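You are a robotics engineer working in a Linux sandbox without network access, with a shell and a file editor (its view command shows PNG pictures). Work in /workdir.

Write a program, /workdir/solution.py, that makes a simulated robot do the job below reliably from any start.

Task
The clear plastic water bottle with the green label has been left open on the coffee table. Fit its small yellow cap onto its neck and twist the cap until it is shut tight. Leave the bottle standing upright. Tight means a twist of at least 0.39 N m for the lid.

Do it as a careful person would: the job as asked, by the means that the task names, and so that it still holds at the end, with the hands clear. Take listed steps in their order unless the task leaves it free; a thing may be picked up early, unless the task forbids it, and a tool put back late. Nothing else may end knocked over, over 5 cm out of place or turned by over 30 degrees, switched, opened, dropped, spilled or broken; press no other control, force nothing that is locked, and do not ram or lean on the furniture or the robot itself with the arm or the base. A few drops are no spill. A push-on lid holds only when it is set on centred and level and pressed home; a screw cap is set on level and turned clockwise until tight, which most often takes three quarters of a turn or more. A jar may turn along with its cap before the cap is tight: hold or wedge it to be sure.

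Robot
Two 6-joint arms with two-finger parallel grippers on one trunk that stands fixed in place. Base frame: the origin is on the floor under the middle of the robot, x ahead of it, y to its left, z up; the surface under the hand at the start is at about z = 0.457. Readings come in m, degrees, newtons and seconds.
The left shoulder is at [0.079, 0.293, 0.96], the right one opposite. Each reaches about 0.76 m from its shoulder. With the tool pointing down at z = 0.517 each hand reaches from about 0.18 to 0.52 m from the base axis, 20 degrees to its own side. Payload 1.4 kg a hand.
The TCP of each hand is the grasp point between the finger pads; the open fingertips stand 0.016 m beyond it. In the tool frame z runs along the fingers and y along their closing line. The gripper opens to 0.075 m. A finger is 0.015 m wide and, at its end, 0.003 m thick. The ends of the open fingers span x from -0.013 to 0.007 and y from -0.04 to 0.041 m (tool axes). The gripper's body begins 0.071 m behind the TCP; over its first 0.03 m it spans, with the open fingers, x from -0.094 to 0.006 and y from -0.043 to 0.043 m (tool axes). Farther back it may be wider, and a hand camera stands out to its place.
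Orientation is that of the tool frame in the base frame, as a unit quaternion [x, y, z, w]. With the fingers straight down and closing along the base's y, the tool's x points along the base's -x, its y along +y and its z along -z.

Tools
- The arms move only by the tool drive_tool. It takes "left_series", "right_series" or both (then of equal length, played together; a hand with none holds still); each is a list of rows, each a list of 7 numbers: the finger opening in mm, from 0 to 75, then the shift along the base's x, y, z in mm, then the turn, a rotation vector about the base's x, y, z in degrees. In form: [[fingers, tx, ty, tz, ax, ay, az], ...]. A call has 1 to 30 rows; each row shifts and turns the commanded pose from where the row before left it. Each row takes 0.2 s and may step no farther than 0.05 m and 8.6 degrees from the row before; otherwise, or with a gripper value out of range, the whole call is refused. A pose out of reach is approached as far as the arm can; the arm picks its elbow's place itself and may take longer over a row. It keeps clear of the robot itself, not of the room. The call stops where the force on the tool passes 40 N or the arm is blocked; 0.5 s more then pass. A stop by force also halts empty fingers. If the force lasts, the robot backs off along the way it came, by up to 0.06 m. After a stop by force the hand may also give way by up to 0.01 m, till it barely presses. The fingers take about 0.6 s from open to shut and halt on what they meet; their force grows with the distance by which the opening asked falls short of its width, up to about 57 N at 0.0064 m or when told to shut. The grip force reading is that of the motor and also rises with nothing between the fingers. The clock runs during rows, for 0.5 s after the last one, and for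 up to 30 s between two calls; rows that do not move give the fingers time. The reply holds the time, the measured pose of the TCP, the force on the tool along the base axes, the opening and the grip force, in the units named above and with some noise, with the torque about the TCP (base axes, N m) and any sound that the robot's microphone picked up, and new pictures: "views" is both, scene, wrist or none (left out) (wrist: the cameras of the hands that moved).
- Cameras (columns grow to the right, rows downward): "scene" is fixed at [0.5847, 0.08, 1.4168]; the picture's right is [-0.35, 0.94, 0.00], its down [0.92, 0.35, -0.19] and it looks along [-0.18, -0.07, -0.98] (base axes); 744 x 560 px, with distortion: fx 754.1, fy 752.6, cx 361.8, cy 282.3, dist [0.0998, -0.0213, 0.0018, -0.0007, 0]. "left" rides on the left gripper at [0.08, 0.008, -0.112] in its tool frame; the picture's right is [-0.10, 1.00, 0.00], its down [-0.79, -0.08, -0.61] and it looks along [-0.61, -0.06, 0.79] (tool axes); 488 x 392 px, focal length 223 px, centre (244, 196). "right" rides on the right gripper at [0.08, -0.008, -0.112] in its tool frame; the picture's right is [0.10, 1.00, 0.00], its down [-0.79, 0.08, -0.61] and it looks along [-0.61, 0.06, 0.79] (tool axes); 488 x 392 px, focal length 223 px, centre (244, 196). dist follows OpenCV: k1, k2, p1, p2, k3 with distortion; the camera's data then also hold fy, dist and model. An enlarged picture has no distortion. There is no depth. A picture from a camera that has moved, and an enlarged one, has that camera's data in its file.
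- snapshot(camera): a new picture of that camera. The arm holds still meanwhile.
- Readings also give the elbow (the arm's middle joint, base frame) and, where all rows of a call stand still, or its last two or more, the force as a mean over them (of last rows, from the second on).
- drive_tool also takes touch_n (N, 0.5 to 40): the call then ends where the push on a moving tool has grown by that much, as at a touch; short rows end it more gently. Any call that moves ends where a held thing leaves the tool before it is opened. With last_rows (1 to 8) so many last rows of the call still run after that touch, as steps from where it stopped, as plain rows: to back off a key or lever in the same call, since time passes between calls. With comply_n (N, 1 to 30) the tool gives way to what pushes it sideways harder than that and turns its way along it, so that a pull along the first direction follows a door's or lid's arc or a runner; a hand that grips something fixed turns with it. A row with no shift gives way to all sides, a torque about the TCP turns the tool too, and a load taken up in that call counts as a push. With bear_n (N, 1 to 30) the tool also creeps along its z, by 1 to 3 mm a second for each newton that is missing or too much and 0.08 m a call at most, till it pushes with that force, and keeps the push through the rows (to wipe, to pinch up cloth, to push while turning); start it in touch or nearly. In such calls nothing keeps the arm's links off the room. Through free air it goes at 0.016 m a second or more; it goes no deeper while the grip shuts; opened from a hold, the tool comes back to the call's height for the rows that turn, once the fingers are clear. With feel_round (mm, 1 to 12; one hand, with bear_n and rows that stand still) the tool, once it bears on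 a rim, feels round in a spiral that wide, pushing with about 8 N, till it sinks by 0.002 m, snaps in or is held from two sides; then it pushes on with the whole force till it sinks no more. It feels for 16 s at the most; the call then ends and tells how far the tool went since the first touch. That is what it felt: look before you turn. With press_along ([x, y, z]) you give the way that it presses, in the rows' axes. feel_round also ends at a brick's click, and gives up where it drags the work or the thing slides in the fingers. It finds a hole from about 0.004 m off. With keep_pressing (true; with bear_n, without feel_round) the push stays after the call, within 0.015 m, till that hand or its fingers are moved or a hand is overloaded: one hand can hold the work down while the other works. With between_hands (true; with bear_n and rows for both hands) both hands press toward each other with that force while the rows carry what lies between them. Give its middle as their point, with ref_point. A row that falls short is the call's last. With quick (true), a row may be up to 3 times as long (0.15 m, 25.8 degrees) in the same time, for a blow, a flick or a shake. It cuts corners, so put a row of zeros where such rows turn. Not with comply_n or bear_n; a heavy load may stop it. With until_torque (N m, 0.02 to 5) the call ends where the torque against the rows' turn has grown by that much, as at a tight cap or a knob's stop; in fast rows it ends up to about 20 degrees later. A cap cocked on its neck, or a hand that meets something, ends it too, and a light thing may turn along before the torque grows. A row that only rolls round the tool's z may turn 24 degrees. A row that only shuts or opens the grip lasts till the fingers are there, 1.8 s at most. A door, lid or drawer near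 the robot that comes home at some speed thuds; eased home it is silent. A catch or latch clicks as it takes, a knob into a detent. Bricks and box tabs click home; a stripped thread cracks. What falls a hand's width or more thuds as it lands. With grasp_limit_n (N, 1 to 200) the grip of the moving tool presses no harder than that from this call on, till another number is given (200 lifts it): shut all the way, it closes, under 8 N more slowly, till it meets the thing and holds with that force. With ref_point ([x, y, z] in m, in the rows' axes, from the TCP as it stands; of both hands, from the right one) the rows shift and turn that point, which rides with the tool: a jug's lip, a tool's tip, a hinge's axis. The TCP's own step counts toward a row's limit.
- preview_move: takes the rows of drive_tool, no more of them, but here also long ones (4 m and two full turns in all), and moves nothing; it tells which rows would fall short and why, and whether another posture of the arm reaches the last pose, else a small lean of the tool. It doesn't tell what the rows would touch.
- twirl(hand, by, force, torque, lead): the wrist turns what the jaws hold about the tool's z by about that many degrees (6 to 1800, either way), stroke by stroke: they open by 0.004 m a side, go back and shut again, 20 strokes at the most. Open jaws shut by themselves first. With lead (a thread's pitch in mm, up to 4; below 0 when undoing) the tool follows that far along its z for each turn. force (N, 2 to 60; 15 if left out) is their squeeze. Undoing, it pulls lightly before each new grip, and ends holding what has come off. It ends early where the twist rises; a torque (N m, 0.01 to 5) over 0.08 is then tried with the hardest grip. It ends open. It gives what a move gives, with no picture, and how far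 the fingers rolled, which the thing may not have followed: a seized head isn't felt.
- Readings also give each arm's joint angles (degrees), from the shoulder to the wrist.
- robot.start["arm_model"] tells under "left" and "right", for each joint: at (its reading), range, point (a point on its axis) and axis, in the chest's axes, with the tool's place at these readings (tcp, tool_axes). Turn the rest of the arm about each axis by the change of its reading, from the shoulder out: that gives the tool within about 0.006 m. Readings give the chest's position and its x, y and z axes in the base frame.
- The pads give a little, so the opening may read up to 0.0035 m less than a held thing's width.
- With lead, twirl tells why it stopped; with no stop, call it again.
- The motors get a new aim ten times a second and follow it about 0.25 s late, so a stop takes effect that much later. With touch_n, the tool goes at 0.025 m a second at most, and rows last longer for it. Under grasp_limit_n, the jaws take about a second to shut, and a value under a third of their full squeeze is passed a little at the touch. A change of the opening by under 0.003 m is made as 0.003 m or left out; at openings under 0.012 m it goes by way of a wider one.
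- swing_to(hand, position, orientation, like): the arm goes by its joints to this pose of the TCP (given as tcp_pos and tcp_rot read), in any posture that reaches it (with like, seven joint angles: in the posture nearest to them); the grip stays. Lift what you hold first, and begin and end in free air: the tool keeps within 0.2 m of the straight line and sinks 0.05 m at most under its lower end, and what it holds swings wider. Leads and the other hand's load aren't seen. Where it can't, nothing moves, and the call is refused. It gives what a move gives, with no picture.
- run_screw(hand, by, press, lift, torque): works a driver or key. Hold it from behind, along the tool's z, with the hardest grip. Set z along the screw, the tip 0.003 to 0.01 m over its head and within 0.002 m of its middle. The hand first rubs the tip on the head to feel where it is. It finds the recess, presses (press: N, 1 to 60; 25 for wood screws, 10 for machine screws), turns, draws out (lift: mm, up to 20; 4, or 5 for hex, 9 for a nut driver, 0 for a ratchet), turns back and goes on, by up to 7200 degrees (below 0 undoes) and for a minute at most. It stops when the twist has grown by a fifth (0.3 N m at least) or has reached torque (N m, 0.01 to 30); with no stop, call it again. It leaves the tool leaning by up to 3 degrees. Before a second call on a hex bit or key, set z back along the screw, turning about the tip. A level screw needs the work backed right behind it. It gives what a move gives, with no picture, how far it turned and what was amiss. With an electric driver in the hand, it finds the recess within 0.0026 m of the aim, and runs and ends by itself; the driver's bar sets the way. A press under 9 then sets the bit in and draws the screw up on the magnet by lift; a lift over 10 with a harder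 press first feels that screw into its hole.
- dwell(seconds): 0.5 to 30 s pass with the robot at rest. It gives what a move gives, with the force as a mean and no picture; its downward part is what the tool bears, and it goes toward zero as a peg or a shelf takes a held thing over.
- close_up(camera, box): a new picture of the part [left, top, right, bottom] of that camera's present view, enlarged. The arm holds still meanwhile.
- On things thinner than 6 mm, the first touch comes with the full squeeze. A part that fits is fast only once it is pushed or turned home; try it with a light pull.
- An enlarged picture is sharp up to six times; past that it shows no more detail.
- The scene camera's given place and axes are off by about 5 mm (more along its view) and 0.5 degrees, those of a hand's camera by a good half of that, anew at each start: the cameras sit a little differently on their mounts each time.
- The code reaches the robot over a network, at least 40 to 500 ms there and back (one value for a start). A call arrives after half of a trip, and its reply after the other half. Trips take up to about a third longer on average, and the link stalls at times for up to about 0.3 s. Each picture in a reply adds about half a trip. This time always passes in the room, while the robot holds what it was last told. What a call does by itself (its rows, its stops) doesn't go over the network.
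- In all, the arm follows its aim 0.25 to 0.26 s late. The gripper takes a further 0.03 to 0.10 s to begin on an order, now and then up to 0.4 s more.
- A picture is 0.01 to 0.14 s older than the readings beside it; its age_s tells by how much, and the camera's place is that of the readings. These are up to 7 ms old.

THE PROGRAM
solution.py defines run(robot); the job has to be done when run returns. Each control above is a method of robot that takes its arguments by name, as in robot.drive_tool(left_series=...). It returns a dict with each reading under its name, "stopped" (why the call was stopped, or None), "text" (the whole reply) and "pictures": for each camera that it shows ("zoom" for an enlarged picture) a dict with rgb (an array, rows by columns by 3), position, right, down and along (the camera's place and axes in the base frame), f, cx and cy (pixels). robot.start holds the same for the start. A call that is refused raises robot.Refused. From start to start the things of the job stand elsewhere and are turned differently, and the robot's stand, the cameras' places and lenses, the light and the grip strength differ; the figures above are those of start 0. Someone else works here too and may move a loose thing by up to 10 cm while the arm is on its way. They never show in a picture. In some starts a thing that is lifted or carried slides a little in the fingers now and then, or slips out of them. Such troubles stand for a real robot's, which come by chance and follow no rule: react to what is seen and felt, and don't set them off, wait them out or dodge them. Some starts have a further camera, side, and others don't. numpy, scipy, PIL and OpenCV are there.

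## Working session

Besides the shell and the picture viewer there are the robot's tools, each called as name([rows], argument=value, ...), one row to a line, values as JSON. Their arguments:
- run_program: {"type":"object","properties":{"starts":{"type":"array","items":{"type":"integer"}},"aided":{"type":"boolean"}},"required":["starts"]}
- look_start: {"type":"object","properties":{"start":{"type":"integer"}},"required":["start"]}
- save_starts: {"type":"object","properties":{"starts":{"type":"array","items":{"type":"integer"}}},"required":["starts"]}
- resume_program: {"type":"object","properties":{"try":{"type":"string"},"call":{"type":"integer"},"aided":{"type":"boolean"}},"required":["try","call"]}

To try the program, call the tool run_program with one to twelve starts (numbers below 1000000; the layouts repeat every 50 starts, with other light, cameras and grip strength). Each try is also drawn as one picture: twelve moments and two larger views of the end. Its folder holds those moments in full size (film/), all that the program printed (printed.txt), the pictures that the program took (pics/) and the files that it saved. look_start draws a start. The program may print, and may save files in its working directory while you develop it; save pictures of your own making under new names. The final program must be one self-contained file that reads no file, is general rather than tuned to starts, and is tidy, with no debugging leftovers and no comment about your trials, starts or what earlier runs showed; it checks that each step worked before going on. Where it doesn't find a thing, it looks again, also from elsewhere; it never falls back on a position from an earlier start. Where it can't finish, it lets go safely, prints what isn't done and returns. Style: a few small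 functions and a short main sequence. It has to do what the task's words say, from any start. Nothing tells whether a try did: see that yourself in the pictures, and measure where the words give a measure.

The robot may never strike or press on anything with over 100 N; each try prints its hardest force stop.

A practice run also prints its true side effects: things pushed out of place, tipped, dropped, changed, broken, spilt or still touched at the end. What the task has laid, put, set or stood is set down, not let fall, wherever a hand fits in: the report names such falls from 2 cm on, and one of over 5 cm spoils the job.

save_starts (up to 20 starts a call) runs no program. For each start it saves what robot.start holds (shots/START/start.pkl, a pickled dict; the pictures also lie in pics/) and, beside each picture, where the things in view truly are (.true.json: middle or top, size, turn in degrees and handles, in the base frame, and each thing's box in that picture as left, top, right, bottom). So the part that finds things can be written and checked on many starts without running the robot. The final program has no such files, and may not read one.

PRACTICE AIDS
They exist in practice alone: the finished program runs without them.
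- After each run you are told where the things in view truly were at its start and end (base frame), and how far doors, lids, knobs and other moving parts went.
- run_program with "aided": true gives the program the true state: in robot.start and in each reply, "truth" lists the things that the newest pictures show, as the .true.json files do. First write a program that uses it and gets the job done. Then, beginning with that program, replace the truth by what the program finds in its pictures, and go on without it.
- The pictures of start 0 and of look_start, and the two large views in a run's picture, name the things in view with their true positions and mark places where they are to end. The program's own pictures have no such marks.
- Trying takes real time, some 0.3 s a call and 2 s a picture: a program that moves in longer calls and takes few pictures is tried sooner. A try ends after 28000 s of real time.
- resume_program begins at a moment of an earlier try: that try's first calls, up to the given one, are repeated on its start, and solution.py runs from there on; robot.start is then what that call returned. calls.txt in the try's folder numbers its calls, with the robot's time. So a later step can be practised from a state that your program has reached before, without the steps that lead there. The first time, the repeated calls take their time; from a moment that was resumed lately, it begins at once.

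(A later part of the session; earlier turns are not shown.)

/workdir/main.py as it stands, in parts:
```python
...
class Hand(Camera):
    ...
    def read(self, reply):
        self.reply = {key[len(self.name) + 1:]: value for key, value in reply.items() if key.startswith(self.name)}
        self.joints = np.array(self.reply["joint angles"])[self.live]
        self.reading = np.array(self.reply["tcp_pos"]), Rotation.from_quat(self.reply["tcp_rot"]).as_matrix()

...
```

```bash
cd /workdir; cat dev.py; cat nt.sh; cat runs/037_start69/notes.txt | cut -c1-220 | sed -n 1,140p
```

```text
import pickle, os, sys, time as _t
np.set_printoptions(suppress=True,linewidth=200,precision=1)
class Log:
    def __init__(s, robot):
        s.old=[]; s.r=robot; s.start=robot.start
        if 'arm_model' not in robot.start or robot.start.get('time',1)>0:
            a,n=open('/workdir/replay.txt').read().split(); s.old=pickle.load(open('/workdir/runs/'+a+'/log.pkl','rb'))[:int(n)+1]; s.start=s.old[0][2]
        s.Refused=robot.Refused; s.n=0; s.items=[('start',{},s.start)]; s.things={}; s.f=open('notes.txt','w'); s.see(s.start); s.out=s.start; s.t=0
    def see(s,o):
        for t in o.get('truth') or []: s.things[t['name']]=t
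    def __getattr__(s,name):
        def call(**kw):
            s.n+=1
            if s.n<len(s.old): nm,kw,out=s.old[s.n]; assert nm==name,(s.n,name)
            else:
                try: out=getattr(s.r,name)(**kw)
                except s.Refused as e: s.note('   REFUSED',e); s.n-=1; raise
            s.items.append((name,kw,out)); s.see(out); s.out=out; s.t=out.get('time',s.t)
            if out.get('stopped'): s.note('   STOP',out['stopped'])
            snd=[l for l in out['text'].split('\n') if not l.startswith(('time','left_','right_','chest','head pan','left joints','right joints','stopped')) and 'times;' not in l and 'stops so far' not in l and l.strip() not in ('','taken')]
            if snd and name!='preview_move': s.note('   TEXT',snd)
            return out
        return call
    def note(s,*a): print(s.n,'t%.0f'%s.t,*a,file=s.f); s.f.flush()
    def save(s): pickle.dump(s.items,open('log.pkl','wb'))
    def tr(s):
        t=s.things.get('lid'); b=s.things.get('water bottle')
        f=lambda t:'%s y%d t%s'%(np.round(np.array(t['centre'])*1000).astype(int),t['yaw'],t['tilt']) if t else '-'
        return '| lid %s bot %s'%(f(t),f(b)) if s.things else ''
def mm(v): return np.asarray(v)*1000
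def patch(r):
    g=globals()
    def wrap(owner,name,after=None,before=None):
        f=owner[name] if isinstance(owner,dict) else getattr(owner,name)
        def w(*a,**k):
            if before:
                m=before(*a,**k)
                if m: r.note(*m)
            out=f(*a,**k)
            if after:
                m=after(out,*a,**k)
                if m: r.note(*m)
            return out
        w.__name__=name
        if isinstance(owner,dict): owner[name]=w
        else: setattr(owner,name,w)
    last={}
    def true_aim(o,h,*a,**k):
        if r.n<len(r.old):
            aim=None
            for n,kw,out in r.old[:r.n+1]:
                for row in kw.get(h.name+'_series',[]) if n=='drive_tool' else []: aim=(aim[0]+np.array(row[1:4])/1000,turn(np.radians(row[4:]))@aim[1])
                if aim is None or out.get('stopped') or (h.name+'_series' in kw and n=='drive_tool' and 'out of reach' in out['text']): aim=np.array(out[h.name+'_tcp_pos']),Rotation.from_quat(out[h.name+'_tcp_rot']).as_matrix()
            h.aim=aim
    wrap(Hand,'drive',true_aim)
    wrap(g,'fit_edges',lambda o,*a,**k:last.update(q=o[1],p=o[0]))
    wrap(g,'likeness',lambda o,*a,**k:last.update(l=o.max()))
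    def sg(o,h,*t):
        if len(o)==2:
            l,b=r.things.get('lid'),r.things.get('water bottle'); fw=unit(at_height(h.pose()[1][:,2],0)); M=np.array([fw,np.cross(UP,fw),UP]); f=lambda v:' '.join('%.1f'%x for x in v)
            tr=''
            if l and b: tr='T '+f(M@(mm(l['centre'])-mm(b['centre'])-[0,0,94]))+' t%s/%s'%(l['tilt'],b['tilt'])
            return ('  rel',f(M@mm(o[0]-o[1])[:3]),'L',f(np.degrees(M@o[0][3:])[:2]),tr,'N',f(M@mm(o[1][:3]-t[1][1])),'lag %.1f'%mm(h.reading[0]-h.aim[0])[2],'ld',f(mm(h.load)),'q',*last['qs'][-2:])
    wrap(g,'sight',sg); last['qs']=[]
    wrap(g,'measure',lambda o,pic,shape,guess,*a,**k:last['qs'].append(int(100*last['q'])) or None if o is not None and shape in (CAP_FROM_ASIDE,COLLAR_FROM_ASIDE) and guess[2]>.6 else ('   measure',shape.name[:7],'ok' if o is not None else 'FAIL',mm(last['p'][:3]),'d',mm(last['p'][:3]-guess),'lean',np.degrees(last['p'][3:5]),'q%.2f l%.2f'%(last['q'],last['l']),r.tr()))
    wrap(g,'match_fingers',lambda o,*a:('   fingers',mm(o) if o is not None else None,'q%.2f'%last['q']))
    wrap(g,'match_grain',lambda o,*a:('   grain',)+((mm(o[0][:3]),np.degrees(o[0][3:]),'sd',mm(np.sqrt(np.diag(o[1]))[:3])) if o else (None,)))
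    st=lambda h:(h.name,mm(h.pose()[0]),'lag',mm(h.reading[0]-h.aim[0]),'F',h.reply['ft_force'],'w',h.reply['width'],h.reply['grip_force'])
    tr=[]
    wrap(Hand,'glide',lambda o,h,*a,**k:tr.append(h.pose()[0]))
    wrap(Hand,'settle',lambda o,h,p,R,within=None,**k:('  settle',h.name,mm(h.pose()[0]),'miss',*[np.round(mm(p-x)).astype(int) for x in tr],'sag',h.sag),lambda *a,**k:tr.clear())
    wrap(Hand,'nudge',lambda o,h,s,*a,**k:('  nudge',mm(s),*st(h)) if np.linalg.norm(s)>.012 or h.tilt()>65 else None)
    wrap(Hand,'grip',lambda o,h,*a:('  grip',a,*st(h)))
    tw=[]
    def wr(o,h,*a):
        m='  wring',o,'idle %.2f'%np.median(a[1]),' '.join('%.2f'%x for x in tw),'w%.4f'%h.reply['width'],r.tr(); tw.clear(); return m
    wrap(g,'twist_of',lambda o,*a:None if tw and tw[-1]==o else tw.append(o)); wrap(g,'wring',wr); wrap(g,'slide_bottle',lambda o,h,s,*a:('  carry',mm(s),r.tr()))
    wrap(Hand,'approach',lambda o,h,p,R,step,*w:('  appr',w,mm(h.pose()[0]),'miss',mm(p-h.pose()[0]),'lag',mm(h.reading[0]-h.aim[0]),'tilt %.1f'%h.tilt(),r.tr()) if w else None)
    wrap(g,'height_over',lambda o,*a:('     happ %.1f'%mm(o),))
    wrap(g,'hook_cap',lambda o,*a:('  hook',o[0],mm(o[1]))); wrap(g,'choose',lambda o,h,*a:('  choose',h.name,'%.1f'%o[0],np.round(o[1],3) if o[1] is not None else None))
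    for n in ('prepare','survey','pick_cap','set_cap_on','check_seat','hold_bottle','make_room','tighten','put_bottle_back','withdraw','put_cap_back'):
        wrap(Job,n,before=lambda *a,n=n:(n.upper(),r.tr()))
    wrap(g,'draw_cap_nearer',before=lambda h,*a:('  DRAW',mm(h.load)))
    if os.path.exists('/workdir/stop.txt'): wrap(Job,open('/workdir/stop.txt').read().strip(),before=lambda *a,**k:(r.note('ENDS',mm(a[0].right.load),r.tr()),sys.exit()))
    flags=open('/workdir/flags.txt').read().split() if os.path.exists('/workdir/flags.txt') else []
    if 'left' in flags:
        wp=g['ways_to_pick']; g['ways_to_pick']=lambda h,*a:wp(h,*a) if h.name=='left' else []
    if 'nohook' in flags:
        def no(*a): raise Trouble('forced')
        g['hook_cap']=no; g['SWERVES']=(0,40)
    g['print']=lambda *a,**k:(_print(*a,**k),None if 'file' in k else r.note('PRINT',*a))[0]
_run=run; _print=print
def run(robot):
    r=Log(robot); patch(r)
    try:
        _run(r); r.snapshot(camera='scene'); r.note('END',r.tr())
    except SystemExit: pass
    finally: r.save()
#!/bin/bash
sed 's/np.float64//g; s/array//g; s/[][(),]//g; s/\. / /g; s/  */ /g' runs/$1/notes.txt | awk -v a=${2:-0} -v b=${3:-9999} '$1>=a && $1<=b' | sed 's/^\([0-9]*\) t[0-9]* /\1 /' | cut -c1-${4:-150}
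0 t0 PREPARE | lid [481 -85 463] y-135 t0 bot [364 -35 563] y-125 t0
0 t0    fingers [ 4.5  0.5 -5.4] q0.71
0 t0    grain [-10.3  -3.6  -0.1] [-3.4 -0.5  2.2] sd [1.1 1.1 0.5]
1 t4    fingers [ 5.5 -1.6 -2.4] q0.79
1 t4    grain None
4 t7    fingers [1.4 0.2 0.6] q0.65
4 t7    grain None
4 t7 SURVEY | lid [481 -85 463] y-135 t0 bot [364 -35 563] y-125 t0
6 t7    measure bottle ok [357.5 -34.4 651. ] d [ 1.5 -0.9 -6. ] lean [-0. -0.] q0.67 l0.91 | lid [481 -85 463] y-135 t0 bot [364 -35 563] y-125 t0
7 t7    measure cap ok [479.4 -88.9 432.9] d [  9.4  -4.4 -30.6] lean [ 0. -0.] q0.83 l1.00 | lid [481 -85 463] y-135 t0 bot [364 -35 563] y-125 t0
9 t19    fingers [ 0.5 -0.  -1. ] q0.82
9 t19    grain None
10 t19    measure bottle ok [364.   -8.7 661.8] d [-4.  -3.7  4.8] lean [ 0. -0.] q0.70 l0.79 | lid [481 -85 463] y-135 t0 bot [364 -35 563] y-125 t0
11 t19    measure cap ok [490.9 -44.1 464.4] d [-1.6 -3.1  0.9] lean [ 0. -0.] q0.81 l0.98 | lid [481 -85 463] y-135 t0 bot [364 -35 563] y-125 t0
14 t29    fingers [ 0.3  0.4 -1.1] q0.74
14 t29    grain [-3.1  2.2 -1.1] [-0.4 -0.1  0. ] sd [0.4 0.6 0.4]
15 t29    measure bottle ok [358.4 -36.9 652.9] d [ 2.4 -1.9 -4.1] lean [-0. -0.] q0.82 l0.95 | lid [481 -85 463] y-135 t0 bot [364 -35 563] y-125 t0
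16 t29    measure cap ok [477.9 -90.1 451.7] d [  6.4  -5.6 -11.8] lean [-0. -0.] q0.87 l1.00 | lid [481 -85 463] y-135 t0 bot [364 -35 563] y-125 t0
16 t29 PICK_CAP | lid [481 -85 463] y-135 t0 bot [364 -35 563] y-125 t0
17 t38   choose right inf None
22 t38   choose left 35.1 [-73.1  48. ]
25 t47    grain [-5.3  4.1 -0.9] [ 0.3 -0.4  0.2] sd [0.9 0.4 0.6]
26 t47    measure cap ok [472.9 -90.  460.8] d [ 3.6 -5.  -2.7] lean [-0.  0.] q0.91 l1.00 | lid [481 -85 463] y-135 t0 bot [364 -35 563] y-125 t0
27 t51   settle left [472.7 -90.  485.6] miss [0 0 1] sag [-0.   0.4 -0.5  0.2  0.  -0.1]
28 t51    measure cap ok [472.7 -91.9 461.1] d [-0.1 -1.9  0.3] lean [-0. -0.] q0.90 l1.00 | lid [481 -85 463] y-135 t0 bot [364 -35 563] y-125 t0
30 t55   settle left [470.  -89.2 464.9] miss [ 3 -3 -2] [ 3 -3 -1] sag [ 0.1  0.   0.8 -0.7 -0.   0. ]
31 t58   grip (0, 20) left [470.6 -89.7 465.5] lag [ 1.2  0.7 -0.3] F [-3.1, 2.0, 5.4] w 0.031 16.0
32 t61   nudge [-4.4 14.4 30. ] left [459.1 -71.6 486.5] lag [-6.1  4.5 -9. ] F [3.3, -2.9, -6.3] w 0.031 15.8
32 t61 SET_CAP_ON | lid [467 -71 483] y-134 t1 bot [364 -35 563] y-125 t0
33 t64   nudge [  0.    0.  260.5] left [466.7 -76.1 748.1] lag [ 0.1  1.  -8. ] F [2.1, -2.3, -2.1] w 0.031 16.4
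34 t64   choose left 0.0 -48.453
36 t67    grain None
37 t67    measure bottle ok [357.9 -38.1 654.5] d [ 2.1 -3.4 -2.5] lean [-0. -0.] q0.91 l0.95 | lid [365 -33 738] y-111 t5 bot [364 -35 563] y-125 t0
40 t71   rel 2.5 1.5 39.8 L -1.8 -8.0 T 1.3 1.5 38.0 t8/0 N 0.8 0.6 0.5 lag 1.5 ld 1.4 0.0 5.0 q 74 82
42 t72   rel 2.8 0.7 36.1 L -1.7 -8.4 T 0.7 0.7 35.0 t9/0 N 0.1 -0.3 0.3 lag 2.7 ld 0.1 0.1 6.2 q 73 84
44 t74   rel 0.1 -1.1 30.6 L -1.7 -8.2 T -2.1 -0.8 29.0 t9/0 N 0.0 -0.2 0.3 lag 2.5 ld -0.8 0.2 7.1 q 71 84
46 t75   rel -3.4 -1.1 24.3 L -1.6 -7.9 T -4.9 -1.0 23.0 t9/0 N 0.1 0.2 0.7 lag 1.7 ld -1.2 0.2 7.7 q 75 81
48 t76   rel -2.9 -1.2 23.6 L -1.7 -7.8 T -4.9 -1.0 23.0 t9/0 N -0.2 0.9 0.4 lag 1.8 ld -1.3 -0.1 7.8 q 73 81
50 t78   rel -0.8 -1.0 19.2 L -1.0 -7.7 T -4.2 -0.2 19.0 t9/1 N 3.0 1.0 0.9 lag 4.4 ld -1.6 -0.1 8.0 q 76 80
50 t78      happ 19.1
52 t79   rel -3.3 -0.9 19.7 L -1.4 -8.7 T -4.9 -1.0 19.0 t9/1 N 2.9 2.3 0.8 lag 6.2 ld -2.3 -0.1 9.6 q 73 78
52 t79      happ 19.2
54 t80   rel 2.5 0.2 17.7 L -1.4 -8.5 T -0.7 0.7 17.0 t9/0 N -1.1 2.0 0.4 lag 5.9 ld -2.0 -0.1 9.0 q 73 81
54 t80      happ 18.1
56 t82   rel 3.7 0.0 14.7 L -1.5 -5.7 T 0.0 0.0 14.0 t7/0 N -0.1 1.9 0.5 lag 5.0 ld -2.0 -0.0 8.9 q 72 78
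56 t82      happ 15.2
56 t82   hook True [-0.3 -0.3  0. ]
57 t83   grip (55,) left [356.  -32.7 673.3] lag [ 2.4 -1.5  5.2] F [-1.3, 0.1, 3.0] w 0.055 0.0
58 t85   nudge [ 0.  0. 30.] left [354.8 -31.4 695.1] lag [ 1.1 -0.1 -2.8] F [1.1, -0.7, -4.1] w 0.055 0.0
58 t85 CHECK_SEAT | lid [364 -34 670] y-112 t0 bot [364 -34 563] y-125 t0
59 t85   rel 1.0 -0.0 13.7 L -0.4 0.1 T 0.0 0.0 13.0 t0/0 N -0.8 1.2 0.5 lag -2.9 ld -2.0 -0.1 9.1 q 87 83
59 t85      happ 13.9
59 t85 HOLD_BOTTLE | lid [364 -34 670] y-112 t0 bot [364 -34 563] y-125 t0
60 t86   nudge [ 0.  0. 52.] left [355.5 -30.4 747.3] lag [ 1.5  1.1 -2.6] F [1.4, -2.9, -5.8] w 0.055 0.0
62 t90   choose right 0.0 41.217
64 t94    fingers [ 0.2  0.  -0.2] q0.77
64 t94    grain None
65 t94    measure bottle ok [363.4 -15.5 680.1] d [-16.5 -19.3  11.1] lean [ 0. -0.] q0.76 l0.83 | lid [364 -34 670] y-112 t0 bot [364 -34 563] y-125 t0
65 t94 PRINT close_bottle: the bottle is no longer where it was
65 t94 WITHDRAW | lid [364 -34 670] y-112 t0 bot [364 -34 563] y-125 t0
66 t98 SURVEY | lid [364 -34 670] y-112 t0 bot [364 -34 563] y-125 t0
68 t98    measure bottle ok [359.1 -34.9 651. ] d [  1.6  -1.4 -18. ] lean [-0. -0.] q0.86 l1.00 | lid [364 -34 670] y-112 t0 bot [364 -34 563] y-125 t0
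69 t98    measure bottle FAIL [314.  291.5 659.4] d [ 3.  -3.5  2.4] lean [0. 0.] q0.37 l0.23 | lid [364 -34 670] y-112 t0 bot [364 -34 563] y-125 t0
70 t98    measure cap ok [380.7 315.5 421.3] d [  6.7  11.5 -42.2] lean [0. 0.] q0.56 l0.98 | lid [364 -34 670] y-112 t0 bot [364 -34 563] y-125 t0
71 t98    measure cap FAIL [ 735.3 -272.4  453.1] d [  1.3   2.6 -10.4] lean [ 0. -0.] q0.34 l0.62 | lid [364 -34 670] y-112 t0 bot [364 -34 563] y-125 t0
72 t98    measure cap FAIL [376.7 -41.2 534.7] d [-9.3  2.8 71.2] lean [ 0. -0.] q0.34 l0.66 | lid [364 -34 670] y-112 t0 bot [364 -34 563] y-125 t0
74 t113    fingers [ 0.2 -0.  -0.4] q0.81
74 t113    grain None
75 t113    measure bottle FAIL [361.8 -10.5 677.1] d [-4.7 -5.5  8.1] lean [ 0. -0.] q0.50 l0.95 | lid [364 -34 670] y-112 t0 bot [364 -34 563] y-125 t0
76 t113    measure bottle FAIL [ 421.3 -222.5  653.2] d [ 14.3  -4.5 -15.8] lean [0. 0.] q0.27 l0.41 | lid [364 -34 670] y-112 t0 bot [364 -34 563] y-125 t0
77 t113    measure bottle FAIL [ 521.2 -120.4  661.4] d [12.2  0.1 -7.6] lean [0. 0.] q0.27 l0.44 | lid [364 -34 670] y-112 t0 bot [364 -34 563] y-125 t0
78 t113    measure bottle FAIL [ 517.7 -120.3  669. ] d [-15.3   0.2  12. ] lean [-0.  0.] q0.15 l0.19 | lid [364 -34 670] y-112 t0 bot [364 -34 563] y-125 t0
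79 t113    measure cap FAIL [354.1 350.1 431.6] d [ 10.1  34.1 -31.9] lean [ 0. -0.] q0.22 l0.70 | lid [364 -34 670] y-112 t0 bot [364 -34 563] y-125 t0
80 t113    measure cap FAIL [ 309.3 -151.7  440.9] d [  4.3  -1.2 -22.6] lean [-0. -0.] q0.21 l0.59 | lid [364 -34 670] y-112 t0 bot [364 -34 563] y-125 t0
81 t113    measure cap FAIL [ 439.6 -261.3  396. ] d [ 34.1 -13.3 -67.5] lean [ 0. -0.] q0.35 l0.45 | lid [364 -34 670] y-112 t0 bot [364 -34 563] y-125 t0
84 t125    fingers [ 0.1  0.1 -0.6] q0.65
84 t125    grain [ 0.4  0.  -0.2] [-0.2 -0.   0.1] sd [0.4 0.6 0.4]
85 t125    measure bottle ok [355.6 -34.4 668.4] d [ 1.1 -0.9 -0.6] lean [-0. -0.] q0.62 l1.00 | lid [364 -34 670] y-112 t0 bot [364 -34 563] y-125 t0
85 t125 HOLD_BOTTLE | lid [364 -34 670] y-112 t0 bot [364 -34 563] y-125 t0
87 t131   choose right 0.0 42.008
89 t135    fingers [ 0.1  0.  -0.1] q0.80
89 t135    grain None
90 t135    measure bottle ok [363.3 -14.7 680. ] d [-16.9 -19.2  11. ] lean [ 0. -0.] q0.81 l0.83 | lid [364 -34 670] y-112 t0 bot [364 -34 563] y-125 t0
90 t135 PRINT close_bottle: the bottle is no longer where it was
90 t135 WITHDRAW | lid [364 -34 670] y-112 t0 bot [364 -34 563] y-125 t0
91 t140 SURVEY | lid [364 -34 670] y-112 t0 bot [364 -34 563] y-125 t0
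93 t140    measure bottle ok [359.1 -34.8 651.1] d [  1.6  -1.3 -17.9] lean [-0. -0.] q0.87 l1.00 | lid [364 -34 670] y-112 t0 bot [364 -34 563] y-125 t0
94 t140    measure bottle FAIL [313.1 289.4 664.6] d [ 2.1 -5.6  7.6] lean [0. 0.] q0.32 l0.24 | lid [364 -34 670] y-112 t0 bot [364 -34 563] y-125 t0
95 t140    measure cap FAIL [371.6 300.6 469.3] d [-2.4 -3.4  5.8] lean [0. 0.] q0.35 l0.97 | lid [364 -34 670] y-112 t0 bot [364 -34 563] y-125 t0
96 t140    measure cap FAIL [ 734.8 -272.1  453.9] d [ 0.8  2.9 -9.6] lean [ 0. -0.] q0.37 l0.62 | lid [364 -34 670] y-112 t0 bot [364 -34 563] y-125 t0
97 t140    measure cap FAIL [377.4 -41.5 530.8] d [-8.6  2.5 67.3] lean [0. 0.] q0.37 l0.66 | lid [364 -34 670] y-112 t0 bot [364 -34 563] y-125 t0
99 t155    fingers [ 0.1 -0.  -0.2] q0.81
99 t155    grain None
100 t155    measure bottle FAIL [361.9 -10.5 677.1] d [-4.6 -5.5  8.1] lean [ 0. -0.] q0.50 l0.96 | lid [364 -34 670] y-112 t0 bot [364 -34 563] y-125 t0
101 t155    measure bottle FAIL [ 420.3 -223.1  654.1] d [ 14.8  -3.6 -14.9] lean [0. 0.] q0.24 l0.41 | lid [364 -34 670] y-112 t0 bot [364 -34 563] y-125 t0
102 t155    measure bottle FAIL [ 523.9 -120.7  658.8] d [ 14.9   1.3 -10.2] lean [-0.  0.] q0.19 l0.44 | lid [364 -34 670] y-112 t0 bot [364 -34 563] y-125 t0
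103 t155    measure bottle FAIL [ 517.3 -121.4  669. ] d [-15.7   0.6  12. ] lean [-0.  0.] q0.16 l0.19 | lid [364 -34 670] y-112 t0 bot [364 -34 563] y-125 t0
104 t155    measure cap FAIL [347.7 321.8 457.8] d [ 5.2  5.8 -5.7] lean [0. 0.] q0.23 l0.70 | lid [364 -34 670] y-112 t0 bot [364 -34 563] y-125 t0
105 t155    measure cap FAIL [ 309.2 -152.6  438.9] d [  4.2  -2.1 -24.6] lean [-0. -0.] q0.14 l0.57 | lid [364 -34 670] y-112 t0 bot [364 -34 563] y-125 t0
106 t155    measure cap FAIL [ 437.1 -260.6  401.9] d [ 30.1 -12.6 -61.6] lean [ 0. -0.] q0.27 l0.44 | lid [364 -34 670] y-112 t0 bot [364 -34 563] y-125 t0
109 t167    fingers [ 0.1  0.1 -0.4] q0.69
109 t167    grain [-0.3  0.  -0.4] [-0.2 -0.   0.1] sd [0.4 0.6 0.4]
110 t167    measure bottle ok [355.9 -34.4 668.2] d [ 1.4 -0.9 -0.8] lean [-0. -0.] q0.65 l1.00 | lid [364 -34 670] y-112 t0 bot [364 -34 563] y-125 t0
110 t167 HOLD_BOTTLE | lid [364 -34 670] y-112 t0 bot [364 -34 563] y-125 t0
112 t173   choose right 0.5 56.997
114 t177    fingers [-0.1  0.1  0.5] q0.69
114 t177    grain [-5.3 -6.9 -1.9] [-3.1  3.  -2.1] sd [0.6 0.5 0.5]
115 t177    measure bottle ok [356.9 -30.7 666.5] d [ 0.4  0.7 -2.5] lean [0. 0.] q0.86 l1.00 | lid [364 -34 670] y-112 t0 bot [364 -34 563] y-125 t0
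118 t180   choose right 1.0 [87.2 78.   0.6]
120 t186   settle right [ 353.9 -132.5  563.8] miss [-2  2  1] sag [ 0.   0.4  0.1 -1.3 -0.4  1.1]
121 t186    fingers [0.2 0.6 0.5] q0.76
121 t186    grain None
122 t186    measure bottle ok [350.6 -29.1 676. ] d [-1.3 12.6  7. ] lean [-0.  0.] q0.77 l0.96 | lid [364 -34 670] y-112 t0 bot [364 -34 563] y-125 t0
124 t192   settle right [351.8 -80.1 565.9] miss [6 0 0] [-3  0 -1] sag [-0.   0.2 -0.  -0.5  0.2  0.3]
125 t194   settle right [351.8 -49.6 564.8] miss [-2 -1  0] sag [-0.1  0.   0.  -0.   0.1  0.1]
127 t197   settle right [355.1 -22.7 565.5] miss [0 1 0] [-3  0 -1] sag [ 0.1 -0.1  0.1  0.4  0.1 -0.2]
128 t198   grip (0, 36) right [352.7 -22.1 565.7] lag [-1.7 -0.2  1.9] F [0.0, -0.5, 0.4] w 0.0632 31.6
128 t198 MAKE_ROOM | lid [367 -34 670] y-112 t1 bot [366 -34 564] y-125 t1
133 t198   choose left 92.5 [ 20.   -8.5 110. ]
134 t201   appr (2.7,) [353.4 -21.9 566.4] miss [-0.6 -0.1 -0.6] lag [-8.7 -4.9 -9.2] tilt 77.8 | lid [366 -33 670] y-112 t1 bot [365 -34 564] y-125 t1
135 t206   appr (2.7,) [428.5  63.9 565.4] miss [-0.5  0.1  0.4] lag [ -6.8  -7.1 -11.5] tilt 77.4 | lid [441  54 671] y-116 t2 bot [438  52 564] y-129 t2
136 t207   appr (0,) [428.5  63.8 564.4] miss [-0.5  0.2  1.4] lag [ 0.9 -0.5  2.8] tilt 77.4 | lid [441  55 671] y-116 t2 bot [438  52 564] y-129 t2
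136 t207   carry [428.  64. 457.] | lid [441  55 671] y-116 t2 bot [438  52 564] y-129 t2
137 t208   grip (75,) right [429.  64. 565.] lag [ 1.3 -0.3  3.5] F [0.2, -0.1, 1.7] w 0.075 0.1
138 t210   grip (0, 36) right [428.4  64.4 565.4] lag [ 0.7 -0.   3.7] F [-1.1, -3.0, 5.0] w 0.0625 32.6
140 t210   choose left 0.5 [ 20.   36.2 140. ]
140 t210 TIGHTEN | lid [439  50 670] y-116 t1 bot [438  50 564] y-129 t1
142 t216    fingers [-0.6 -0.3 -1.5] q0.89
142 t216    grain [-3.2  3.3  0.4] [-0.2  0.1 -0.1] sd [0.8 1.1 0.8]
143 t216    measure bottle ok [435.5  50.1 665. ] d [ 0.2  0.1 -4. ] lean [ 0. -0.] q0.84 l0.99 | lid [439  50 670] y-116 t1 bot [438  50 564] y-129 t1
144 t219   settle left [432.8  49.5 694.2] miss [ 0 -1  1] sag [ 0.1  0.1 -0.  -0.   0.2  0.1]
145 t219    measure bottle ok [435.   50.3 666.7] d [ 1.7  1.5 -2.3] lean [ 0. -0.] q0.80 l0.93 | lid [439  50 670] y-116 t1 bot [438  50 564] y-129 t1
146 t221   settle left [435.2  50.4 667.6] miss [0 0 0] sag [ 0.   0.1  0.1 -0.2  0.2  0.1]
147 t223   grip (0, 48) left [434.9  51.4 667.1] lag [-0.4 -0.9  5.2] F [-1.8, 1.0, 1.9] w 0.0301 52.7
159 t238   wring False idle 0.15 0.15 0.09 0.14 0.12 0.18 0.20 0.15 0.22 0.14 0.19 0.10 0.15 w0.0301 | lid [438  50 669] y109 t0 bot [438  51 564] y-129 t0
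160 t239   grip (55,) left [431.3  49.6 665.8] lag [-3.6 -1.8 -0.5] F [-2.4, 1.2, -0.6] w 0.0551 0.0
161 t240   nudge [ 0.  0. 30.] left [433.   48.8 689.9] lag [-2.1 -2.5 -6.4] F [2.4, -2.3, -1.5] w 0.0551 0.0
164 t252   settle left [434.6  51.9 689.3] miss [-3 -2 -3] [ 0 -2  3] sag [ 0.2 -0.   0.2 -0.   0.   0.3]
165 t252    measure bottle ok [433.2  51.2 665.2] d [-1.8  0.9 -1.5] lean [ 0. -0.] q0.75 l0.96 | lid [438  51 669] y108 t0 bot [438  51 564] y-129 t0
167 t255   settle left [433.8  50.9 664.4] miss [ 2 -1  2] [-1  0  2] sag [ 0.2 -0.2  0.2  0.  -0.1  0.1]
```

```bash
cd /workdir; cat off.py; cat pl.py; for d in runs/03[0-7]*; do echo -n "$(basename $d): "; grep -E "grain|SURVEY|PICK_CAP|SET_CAP|HOLD_B|TIGHTEN" $d/notes.txt | awk '{ if ($3=="grain") printf "%s", ($4=="None"?"x":"o"); else printf " %s:", substr($3,1,2)}'; echo; done
```

```text
# offline replay of a logged run with main.py (or another version); stops at call N and hands back the Job
import sys,pickle,numpy as np,importlib
np.set_printoptions(suppress=True,linewidth=200,precision=1)
class Stop(BaseException): pass
def replay(run,N,mod='main',hook=None):
    M=importlib.import_module(mod); I=pickle.load(open(f'runs/{run}/log.pkl','rb'))
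    class R:
        class Refused(Exception): pass
        start=I[0][2]; n=0
        def __getattr__(s,name):
            def call(**kw):
                s.n+=1
                if s.n>N: raise Stop
                nm,k,out=I[s.n]; assert nm==name,(s.n,nm,name); return out
            return call
    r=R(); jobs=[]; init=M.Job.__init__
    def ini(s,rob): jobs.append(s); init(s,rob)
    M.Job.__init__=ini
    if hook: hook(M,r)
    try: M.run(r)
    except Stop: pass
    M.Job.__init__=init
    return M,jobs[0],I
import pickle,sys,cv2,numpy as np
run=sys.argv[1]; log=pickle.load(open(f'runs/{run}/log.pkl','rb')); cols=int(sys.argv[2]); w=int(sys.argv[3]); h=int(w*.8); ims=[]
for i in map(int,sys.argv[4:]):
    for k,p in (log[i][2].get('pictures') or {}).items():
        im=p['rgb'][...,::-1]; s=min(w/im.shape[1],h/im.shape[0]); im=cv2.resize(im,None,fx=s,fy=s,interpolation=cv2.INTER_AREA); c=np.zeros((h,w,3),np.uint8); c[:im.shape[0],:im.shape[1]]=im[:h,:w]
        cv2.putText(c,f'{i} {k}',(4,14),0,.5,(0,255,0),1); ims.append(c)
while len(ims)%cols: ims.append(np.zeros_like(ims[0]))
cv2.imwrite('m.png',np.vstack([np.hstack(ims[i:i+cols]) for i in range(0,len(ims),cols)]))
030_start100: ooo SU:o PI:o
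030_start153: oox SU:x PI:o
030_start203: ooo SU:x PI:o
030_start250: oxo SU:o PI:o
030_start53: xxx SU:o PI:o
031_start106: xxo SU:o PI:x SE:x HO:x TI:xx
032_start156: ooo SU:o PI:o SE:o HO:x TI:oo
033_start100: ooo SU:o PI:o SE:x HO:x SU:o HO:x SU:o HO:xx TI:x SU:o HO:xx SU:o HO:xxx
033_start103: oox SU:o PI:o SU:o PI:o SU:o PI: SU:o PI: SU:o PI: SU:o PI:
033_start105: ooo SU:o PI:o SE:x HO:x TI:ox
033_start112: xxx SU:ox PI:o SE:x HO:x TI:xx
033_start113: xxo SU:oo PI:x SE: SU:o PI: SU:o PI: SU:x PI: SU:x PI: SU:x PI:
033_start114: xxx SU:o PI:o SE:x HO:x TI:xx
033_start117: oxo SU:o PI:o SE:o HO:x TI:oo
033_start120: ooo SU:x PI:o SE:o HO:x TI:o SU:o HO:xx TI:oo
033_start125: ooo SU:xo PI:o SE:x HO:x TI:oo
033_start127: ooo SU:oo PI:o SE:x HO:x TI:xx
033_start128: ooo SU:oo PI:o SE:o HO:x TI:oo
033_start129: ooo SU:o PI:o SE:x HO:x TI:oo
034_start100: 
035_start100: ooo SU:o PI:o SE:x HO:x TI:ox
035_start103: ooo SU:o PI:o SE:x HO:x TI:ox
035_start113: xxo SU:oo PI:x SE:x HO:x TI:xx
035_start120: ooo SU:o PI:o SE:o HO:x TI:oo
036_start113: xxo SU:oo PI:x SE: SU:o PI:x SE:x HO:x TI:ox
037_start175: oox SU:o PI:o SE:x HO:xx TI:oo
037_start69: oxx SU:xo PI:o SE:x HO:x SU:xo HO:x SU:xo HO:ox TI:oogrep: runs/034_start100/notes.txt: No such file or directory
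```

```bash
cd /workdir; ./nt.sh 037_start175 0 200 190 | grep -E "PICK|HOLD|MAKE|TIGHT|PUT|WITH|END|wring|appr|carry|grip|TEXT"
```

```text
8 TEXT "right hand out of reach approached as far as the arm can: row 14 row 14: the arm would meet the robot's body; short by 0.004 m and 0.0 degrees"
11 PICK_CAP | lid - bot 269 69 563 y-127 t0
21 grip 0 20 left 506.3 9.5 461.4 lag 5.8 -1.2 5.6 F -0.9 0.5 1.6 w 0.0308 16.3
45 grip 55 left 254 57.8 672.4 lag 1.6 -0.3 1.3 F -0.6 1.2 -0.8 w 0.055 0.0
47 HOLD_BOTTLE | lid 269 69 670 y-168 t0 bot 269 69 563 y-127 t0
70 grip 0 36 right 251.9 81.8 564.1 lag 2.5 3.9 1 F 1.9 -0.3 0.9 w 0.0634 31.4
70 MAKE_ROOM | lid 270 71 670 y-168 t0 bot 269 70 564 y-128 t0
76 appr 2.7 252.3 81.7 564.6 miss -0.4 0.1 -0.5 lag -3.5 -4.2 -12 tilt 78.2 | lid 269 70 670 y-168 t0 bot 269 70 564 y-127 t0
77 appr 2.7 415.9 79.9 564.1 miss 4.1 -1.9 0 lag -11.5 0.1 -12.6 tilt 78.2 | lid 427 69 670 y172 t1 bot 425 69 564 y-147 t1
78 appr 0 415.6 79.4 563.5 miss 4.4 -1.4 0.6 lag -4.6 5.5 0.7 tilt 78.1 | lid 427 69 670 y172 t1 bot 425 69 564 y-147 t1
78 carry 420 78 457 | lid 427 69 670 y172 t1 bot 425 69 564 y-147 t1
79 grip 75 right 419.4 77.7 563.4 lag -1.1 3.9 0.6 F -0.8 -1.1 1.4 w 0.075 0.1
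80 grip 0 36 right 418.1 78.5 563.6 lag -2.3 4.6 0.8 F -2.0 -1.4 3.3 w 0.0638 32.0
81 TIGHTEN | lid 432 69 671 y172 t2 bot 428 69 564 y-147 t2
88 grip 0 48 left 421.5 65.8 661.4 lag 1.4 -2 4.1 F 1.3 -1.6 1.5 w 0.0304 47.9
101 wring False idle 0.12 0.13 0.07 0.11 0.13 0.11 0.12 0.11 0.07 0.16 0.12 0.14 0.13 0.12 w0.0304 | lid 430 70 668 y25 t0 bot 430 69 564 y-147 t0
102 grip 55 left 419.8 64.3 659 lag -1.9 -1.5 -1.6 F -4.4 2.7 1.3 w 0.0552 0.2
110 grip 0 48 left 418.8 64.6 660.7 lag 2.8 -0.6 3.1 F -2.2 1.4 1.9 w 0.0304 48.1
122 wring True idle 0.11 0.09 0.07 0.05 0.12 0.10 0.10 -0.00 0.07 0.20 0.49 0.54 0.67 w0.0304 | lid 432 70 667 y-90 t1 bot 431 69 564 y-148 t1
123 grip 55 left 420.9 63.3 658.8 lag 1.7 -1.4 -1.3 F 0.4 -0.3 0.1 w 0.0554 0.2
132 grip 0 48 left 419.5 63.8 659.9 lag 2.1 -0.2 0.9 F -0.8 0.3 0.2 w 0.0301 47.7
134 wring True idle 0.11 0.62 0.72 w0.0301 | lid 431 69 667 y-92 t0 bot 431 68 564 y-147 t0
135 grip 55 left 420.6 64.9 659.7 lag 0.8 1.1 0.2 F -2.5 2.0 1.4 w 0.0552 0.1
136 PUT_BOTTLE_BACK | lid 431 69 667 y-91 t0 bot 431 68 564 y-147 t0
139 appr 2.7 420.9 79.1 564.4 miss -2.8 -0.7 -0.9 lag -8.8 -4.1 -17.1 tilt 78.1 | lid 431 68 667 y-91 t0 bot 431 68 564 y-147 t0
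140 appr 2.7 271.7 82.2 565.6 miss -9.9 -2 -2 lag 2.2 -5.4 -15.5 tilt 78.0 | lid 286 70 668 y-71 t2 bot 289 71 564 y-127 t2
141 appr 0 269.7 81.6 564.6 miss -7.9 -1.5 -1 lag 12.2 5.9 3.5 tilt 77.9 | lid 285 71 668 y-71 t2 bot 287 71 564 y-127 t2
141 carry 261.8 80.2 564.1 | lid 285 71 668 y-71 t2 bot 287 71 564 y-127 t2
141 WITHDRAW | lid 285 71 668 y-71 t2 bot 287 71 564 y-127 t2
142 grip 75 right 269.5 81.6 564.6 lag 12 5.9 3.5 F 1.2 -0.7 0.4 w 0.0748 0.2
151 WITHDRAW | lid 296 59 667 y-103 t0 bot 296 59 563 y-158 t0
153 END | lid 296 59 667 y-103 t0 bot 296 59 563 y-158 t0
```

```bash
cd /workdir; ./nt.sh 037_start175 47 72 190; ./nt.sh 037_start175 141 200 190; cat jj.py; python3 jj.py 037_start175 139 151 right; ls runs/037_start175 runs/037_start175/film
```

```text
47 rel 0.2 0.0 13.8 L -0.4 0.4 T 0.0 0.0 13.0 t0/0 N 0.0 -1.6 -0.4 lag -1.5 ld 1.3 -1.9 0.4 q 92 92
47 happ 13.9
47 HOLD_BOTTLE | lid 269 69 670 y-168 t0 bot 269 69 563 y-127 t0
48 nudge 0 0 48.3 left 253 58.4 745.2 lag 1.1 0.1 -1.4 F 1.6 -0.6 -3.5 w 0.055 0.1
54 choose right 3.0 91.692
56 fingers -0 0 0.2 q0.74
56 grain None
57 measure bottle ok 254.5 72.8 661.6 d -0.5 8.2 -7.4 lean 0 -0 q0.74 l0.97 | lid 269 69 670 y-168 t0 bot 269 69 563 y-127 t0
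59 choose right 0.3 107.4 78 0.6
62 settle right 282.9 -22.4 565.2 miss -4 -2 0 2 0 0 sag -0.3 -0.4 -0.1 1.7 -0.5 -1.4
63 fingers -0.7 -0 2.2 q0.76
63 grain None
64 measure bottle ok 254.7 73.2 667.3 d -0.8 0.9 -1.7 lean -0 0 q0.79 l0.98 | lid 269 69 670 y-168 t0 bot 269 69 563 y-127 t0
66 settle right 269.1 25.1 563.7 miss -2 -1 1 1 0 1 sag -0.3 -0.5 0.6 0.6 -0.4 -0.9
68 settle right 260.1 53.4 563.7 miss -2 -1 0 1 0 1 sag -0.2 -0.3 0.7 -0.3 -0.4 -0.2
69 settle right 253.3 81.5 564.2 miss -1 -1 1 sag -0.2 -0.4 1 -0.5 -0.3 -0.4
70 grip 0 36 right 251.9 81.8 564.1 lag 2.5 3.9 1 F 1.9 -0.3 0.9 w 0.0634 31.4
70 MAKE_ROOM | lid 270 71 670 y-168 t0 bot 269 70 564 y-128 t0
141 appr 0 269.7 81.6 564.6 miss -7.9 -1.5 -1 lag 12.2 5.9 3.5 tilt 77.9 | lid 285 71 668 y-71 t2 bot 287 71 564 y-127 t2
141 carry 261.8 80.2 564.1 | lid 285 71 668 y-71 t2 bot 287 71 564 y-127 t2
141 WITHDRAW | lid 285 71 668 y-71 t2 bot 287 71 564 y-127 t2
142 grip 75 right 269.5 81.6 564.6 lag 12 5.9 3.5 F 1.2 -0.7 0.4 w 0.0748 0.2
144 nudge 0 0 189.6 right 298 -12.9 747.3 lag 1.5 1.9 -6.1 F 2.4 1.0 -3.4 w 0.0748 0.1
148 choose right 1.5 74.879
150 fingers 0.1 0 -0.2 q0.78
150 grain 0.7 -2.5 3.3 -0.5 -0 0.3 sd 1.3 1.4 1.3
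151 measure bottle ok 283.6 60.5 659.1 d 4.3 14.6 -9.9 lean 0 0 q0.89 l0.95 | lid 296 59 667 y-103 t0 bot 296 59 563 y-158 t0
151 WITHDRAW | lid 296 59 667 y-103 t0 bot 296 59 563 y-158 t0
153 END | lid 296 59 667 y-103 t0 bot 296 59 563 y-158 t0
import sys,pickle,numpy as np
np.set_printoptions(suppress=True,linewidth=200,precision=1)
I=pickle.load(open(f'runs/{sys.argv[1]}/log.pkl','rb')); a,b=int(sys.argv[2]),int(sys.argv[3]); H=sys.argv[4] if len(sys.argv)>4 else 'right'
prev=None; aim=np.array(I[0][2][H+'_tcp_pos'])*1000
for n,(nm,kw,out) in enumerate(I):
    if H+'_tcp_pos' not in out: continue
    p=np.array(out[H+'_tcp_pos'])*1000; j=np.array(out[H+'_joint angles'])
    if nm=='drive_tool' and H+'_series' in kw:
        rows=np.array(kw[H+'_series']); aim=aim+rows[:,1:4].sum(0)
        if a<=n<=b: print(n,'t%.1f'%out['time'],len(rows),'cmd',rows[:,1:7].sum(0),'aim',aim,'at',p,'j',np.delete(j,2),'F',np.array(out[H+'_ft_force']),(out['stopped'] or '')[:40])
        if 'out of reach' in out['text']: aim=p; print('   oor')
    if out.get('stopped'): aim=p
print(I[0][2]['chest position'],I[0][2]['arm_model'][H]['range'])
   oor
139 t207.3 4 cmd [ 9.3  9.4 18.7  2.1 -3.1  0.9] aim [441.6  71.6 589.5] at [432.8  67.5 572.4] j [ 30.4  99.1  77.6 -65.6  35.2 -16.9] F [-1.8 -0.6 -2.3] 
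140 t213.1 25 cmd [-156.1    4.8    0.3    0.    -0.2   21.6] aim [285.5  76.3 589.8] at [287.7  70.9 574.3] j [ 39.5  94.5  98.4 -74.4  25.5 -26.9] F [ 1.3  0.6 -5.6] 
141 t214.8 5 cmd [-12.  -11.9 -19.9  -3.4   3.6  -1.1] aim [273.5  64.5 569.9] at [285.7  70.4 573.4] j [ 39.6  94.6  98.6 -74.2  25.5 -26.9] F [ 1.6 -1.4  1.5] 
142 t216.2 2 cmd [0. 0. 0. 0. 0. 0.] aim [273.5  64.5 569.9] at [285.5  70.4 573.4] j [ 39.6  94.6  98.6 -74.2  25.5 -26.8] F [ 1.2 -0.7  0.4] 
143 t219.9 15 cmd [ 39.7 -89.1   5.6   1.5  -2.   -1.5] aim [313.2 -24.6 575.5] at [310.  -24.1 568.6] j [ 23.7  89.6 104.5 -45.   14.  -57.9] F [-1.5  1.9 -2. ] 
144 t222.5 9 cmd [  0.    0.  189.6   0.    0.    0. ] aim [313.2 -24.6 765.1] at [314.7 -22.7 759. ] j [ 23.5  46.9 129.9 -28.2  13.8 -58.1] F [ 2.4  1.  -3.4] 
145 t227.2 20 cmd [  29.6 -300.7  100.5  -73.6   24.1  -56.5] aim [ 342.8 -325.3  865.7] at [ 343.5 -320.2  864.7] j [ -1.1  12.3 117.2  47.2  85.3 -41.1] F [ 0.   1.5 -0.6] 
149 t232.6 19 cmd [ -63.7  378.1 -104.6   33.4  -21.8   33.3] aim [279.2  52.7 761. ] at [279.6  52.8 761.1] j [ 53.6  32.  131.3 -25.1  74.7 -15.2] F [-3.2 -4.5  3. ] 
[-0.0001, -0.0, 0.9601] [[-148.0, 173.0], [-88.0, 118.0], [0.0, 0.0], [2.0, 175.0], [-88.0, 88.0], [2.0, 178.0], [-118.0, 118.0]]
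runs/037_start175:
calls.txt
film
film.png
log.pkl
notes.txt
pics
printed.txt
solution.py

runs/037_start175/film:
00_0s.png
01_19s.png
02_39s.png
03_57s.png
04_76s.png
05_94s.png
06_106s.png
07_129s.png
08_154s.png
09_186s.png
10_220s.png
11_238s.png
```

```bash
cd /workdir; cat > wd.py <<'EOF'
import sys,re,glob,numpy as np
for d in sorted(sum([glob.glob(f'runs/{a}_*') for a in sys.argv[1:]],[])):
    try: L=open(d+'/notes.txt').read().split('\n')
    except: continue
    out=[]
    def bot(l):
        m=re.search(r'bot \[\s*(-?\d+)\s+(-?\d+)\s+(-?\d+)\] y(-?\d+) t(\d+)',l); return np.array(list(map(int,m.groups()))) if m else None
    for i,l in enumerate(L):
        if 'WITHDRAW' in l and i+1<len(L) and 'grip (75' in L[i+1]:
            a=bot(l); lag=re.search(r'lag (\[.*?\])',L[i+1])[1]
            b=next((bot(x) for x in L[i+1:] if bot(x) is not None),None)
            if a is not None and b is not None: out.append(f'{"S" if "carry" in L[i-1] else "-"} t{a[4]} lag {lag} d {(b-a)[[0,1,3]]}')
    print(d[5:],*out,sep=' | ')
EOF
python3 wd.py 029 032 033 035 036 037
```

```text
029_start103
032_start156 | S t0 lag [1.9 3.3 4.9] d [1 0 0]
033_start100 | - t2 lag [0.5 0.3 2.6] d [-5 -2  0] | - t2 lag [-0.2 -0.3 -0.4] d [-4 -3  0] | - t1 lag [-0.6 -0.3 -1.4] d [-3  1  0] | S t0 lag [3.5 3.1 7.7] d [ 0  0 -1]
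033_start103
033_start105 | S t0 lag [ 5.   5.8 17.3] d [-1 -1 -1]
033_start112
033_start113
033_start114
033_start117 | S t0 lag [1.7 3.6 9.2] d [0 0 0]
033_start120 | - t0 lag [2.1 4.1 4.1] d [0 0 0] | S t1 lag [4.3 4.1 8.9] d [1 0 0]
033_start125 | S t0 lag [2.7 3.9 5.8] d [0 0 0]
033_start127
033_start128 | S t2 lag [10.5  4.3 13.3] d [ 0 -2 -8]
033_start129
035_start100 | S t0 lag [ 3.8  4.9 12.7] d [ 0 -1 -1]
035_start103 | S t0 lag [-3.2  3.9 -1.2] d [ 1 -1  0]
035_start113
035_start120 | S t1 lag [6.1 2.9 1.5] d [ 2 -1 -1]
036_start113
037_start175 | S t2 lag [12.   5.9  3.5] d [  9 -12 -31]
037_start69 | S t1 lag [2.6 1.8 4. ] d [ 1  0 -1]
```

```bash
cd /workdir; python3 pl.py 037_start69 3 420 0 1 9 64 114; sed -i 's/x/x/' pl.py
```

```text
(no output)
```

View /workdir/m.png

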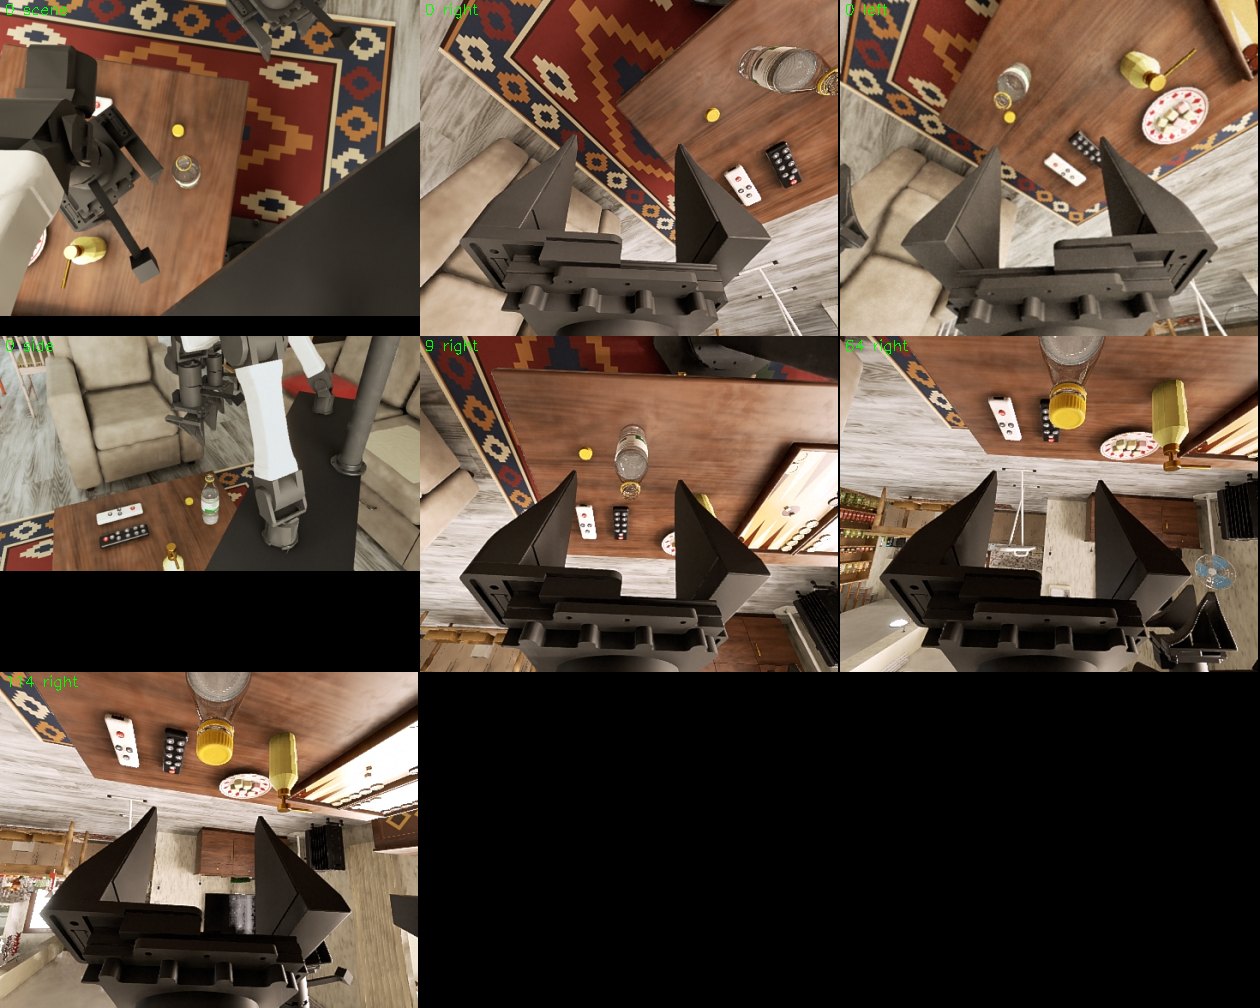

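```bash
cd /workdir; cat > gs.py <<'EOF'
# collect (scene, pic) pairs of the first few calibrations of many runs
import glob,pickle,sys,numpy as np, main as M
from off import replay
from multiprocessing import Pool
def one(d):
    try: I=pickle.load(open(d+'/log.pkl','rb'))
    except Exception: return []
    st=I[0][2]; out=[]; table=st['pictures']['scene']
    for h in ('left','right'): out.append((d[5:],0,h,table,st['pictures'][h]))
    tab=None; seen={'left':0,'right':0}
    for n,(nm,kw,o) in enumerate(I[:45]):
        if nm=='close_up' and kw['camera']=='scene' and tab is None: tab=o['pictures']['zoom']
        if nm=='snapshot' and kw['camera'] in seen and tab is not None and seen[kw['camera']]<2:
            seen[kw['camera']]+=1; out.append((d[5:],n,kw['camera'],tab,o['pictures'][kw['camera']]))
    return out
ds=sorted(glob.glob('runs/02[3-9]_*')+glob.glob('runs/03[0-7]_*'))
seen=set(); keep=[]
for d in ds[::-1]:
    s=d.split('start')[1]
    if s not in seen: seen.add(s); keep.append(d)
with Pool(4) as p: R=sum(p.map(one,keep),[])
pickle.dump(R,open('gs.pkl','wb')); print(len(keep),len(R))
EOF
nproc; free -g | head -2; python3 gs.py
```

```text
2
               total        used        free      shared  buff/cache   available
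Mem:               3           0           3           0           0           3
35 176
```

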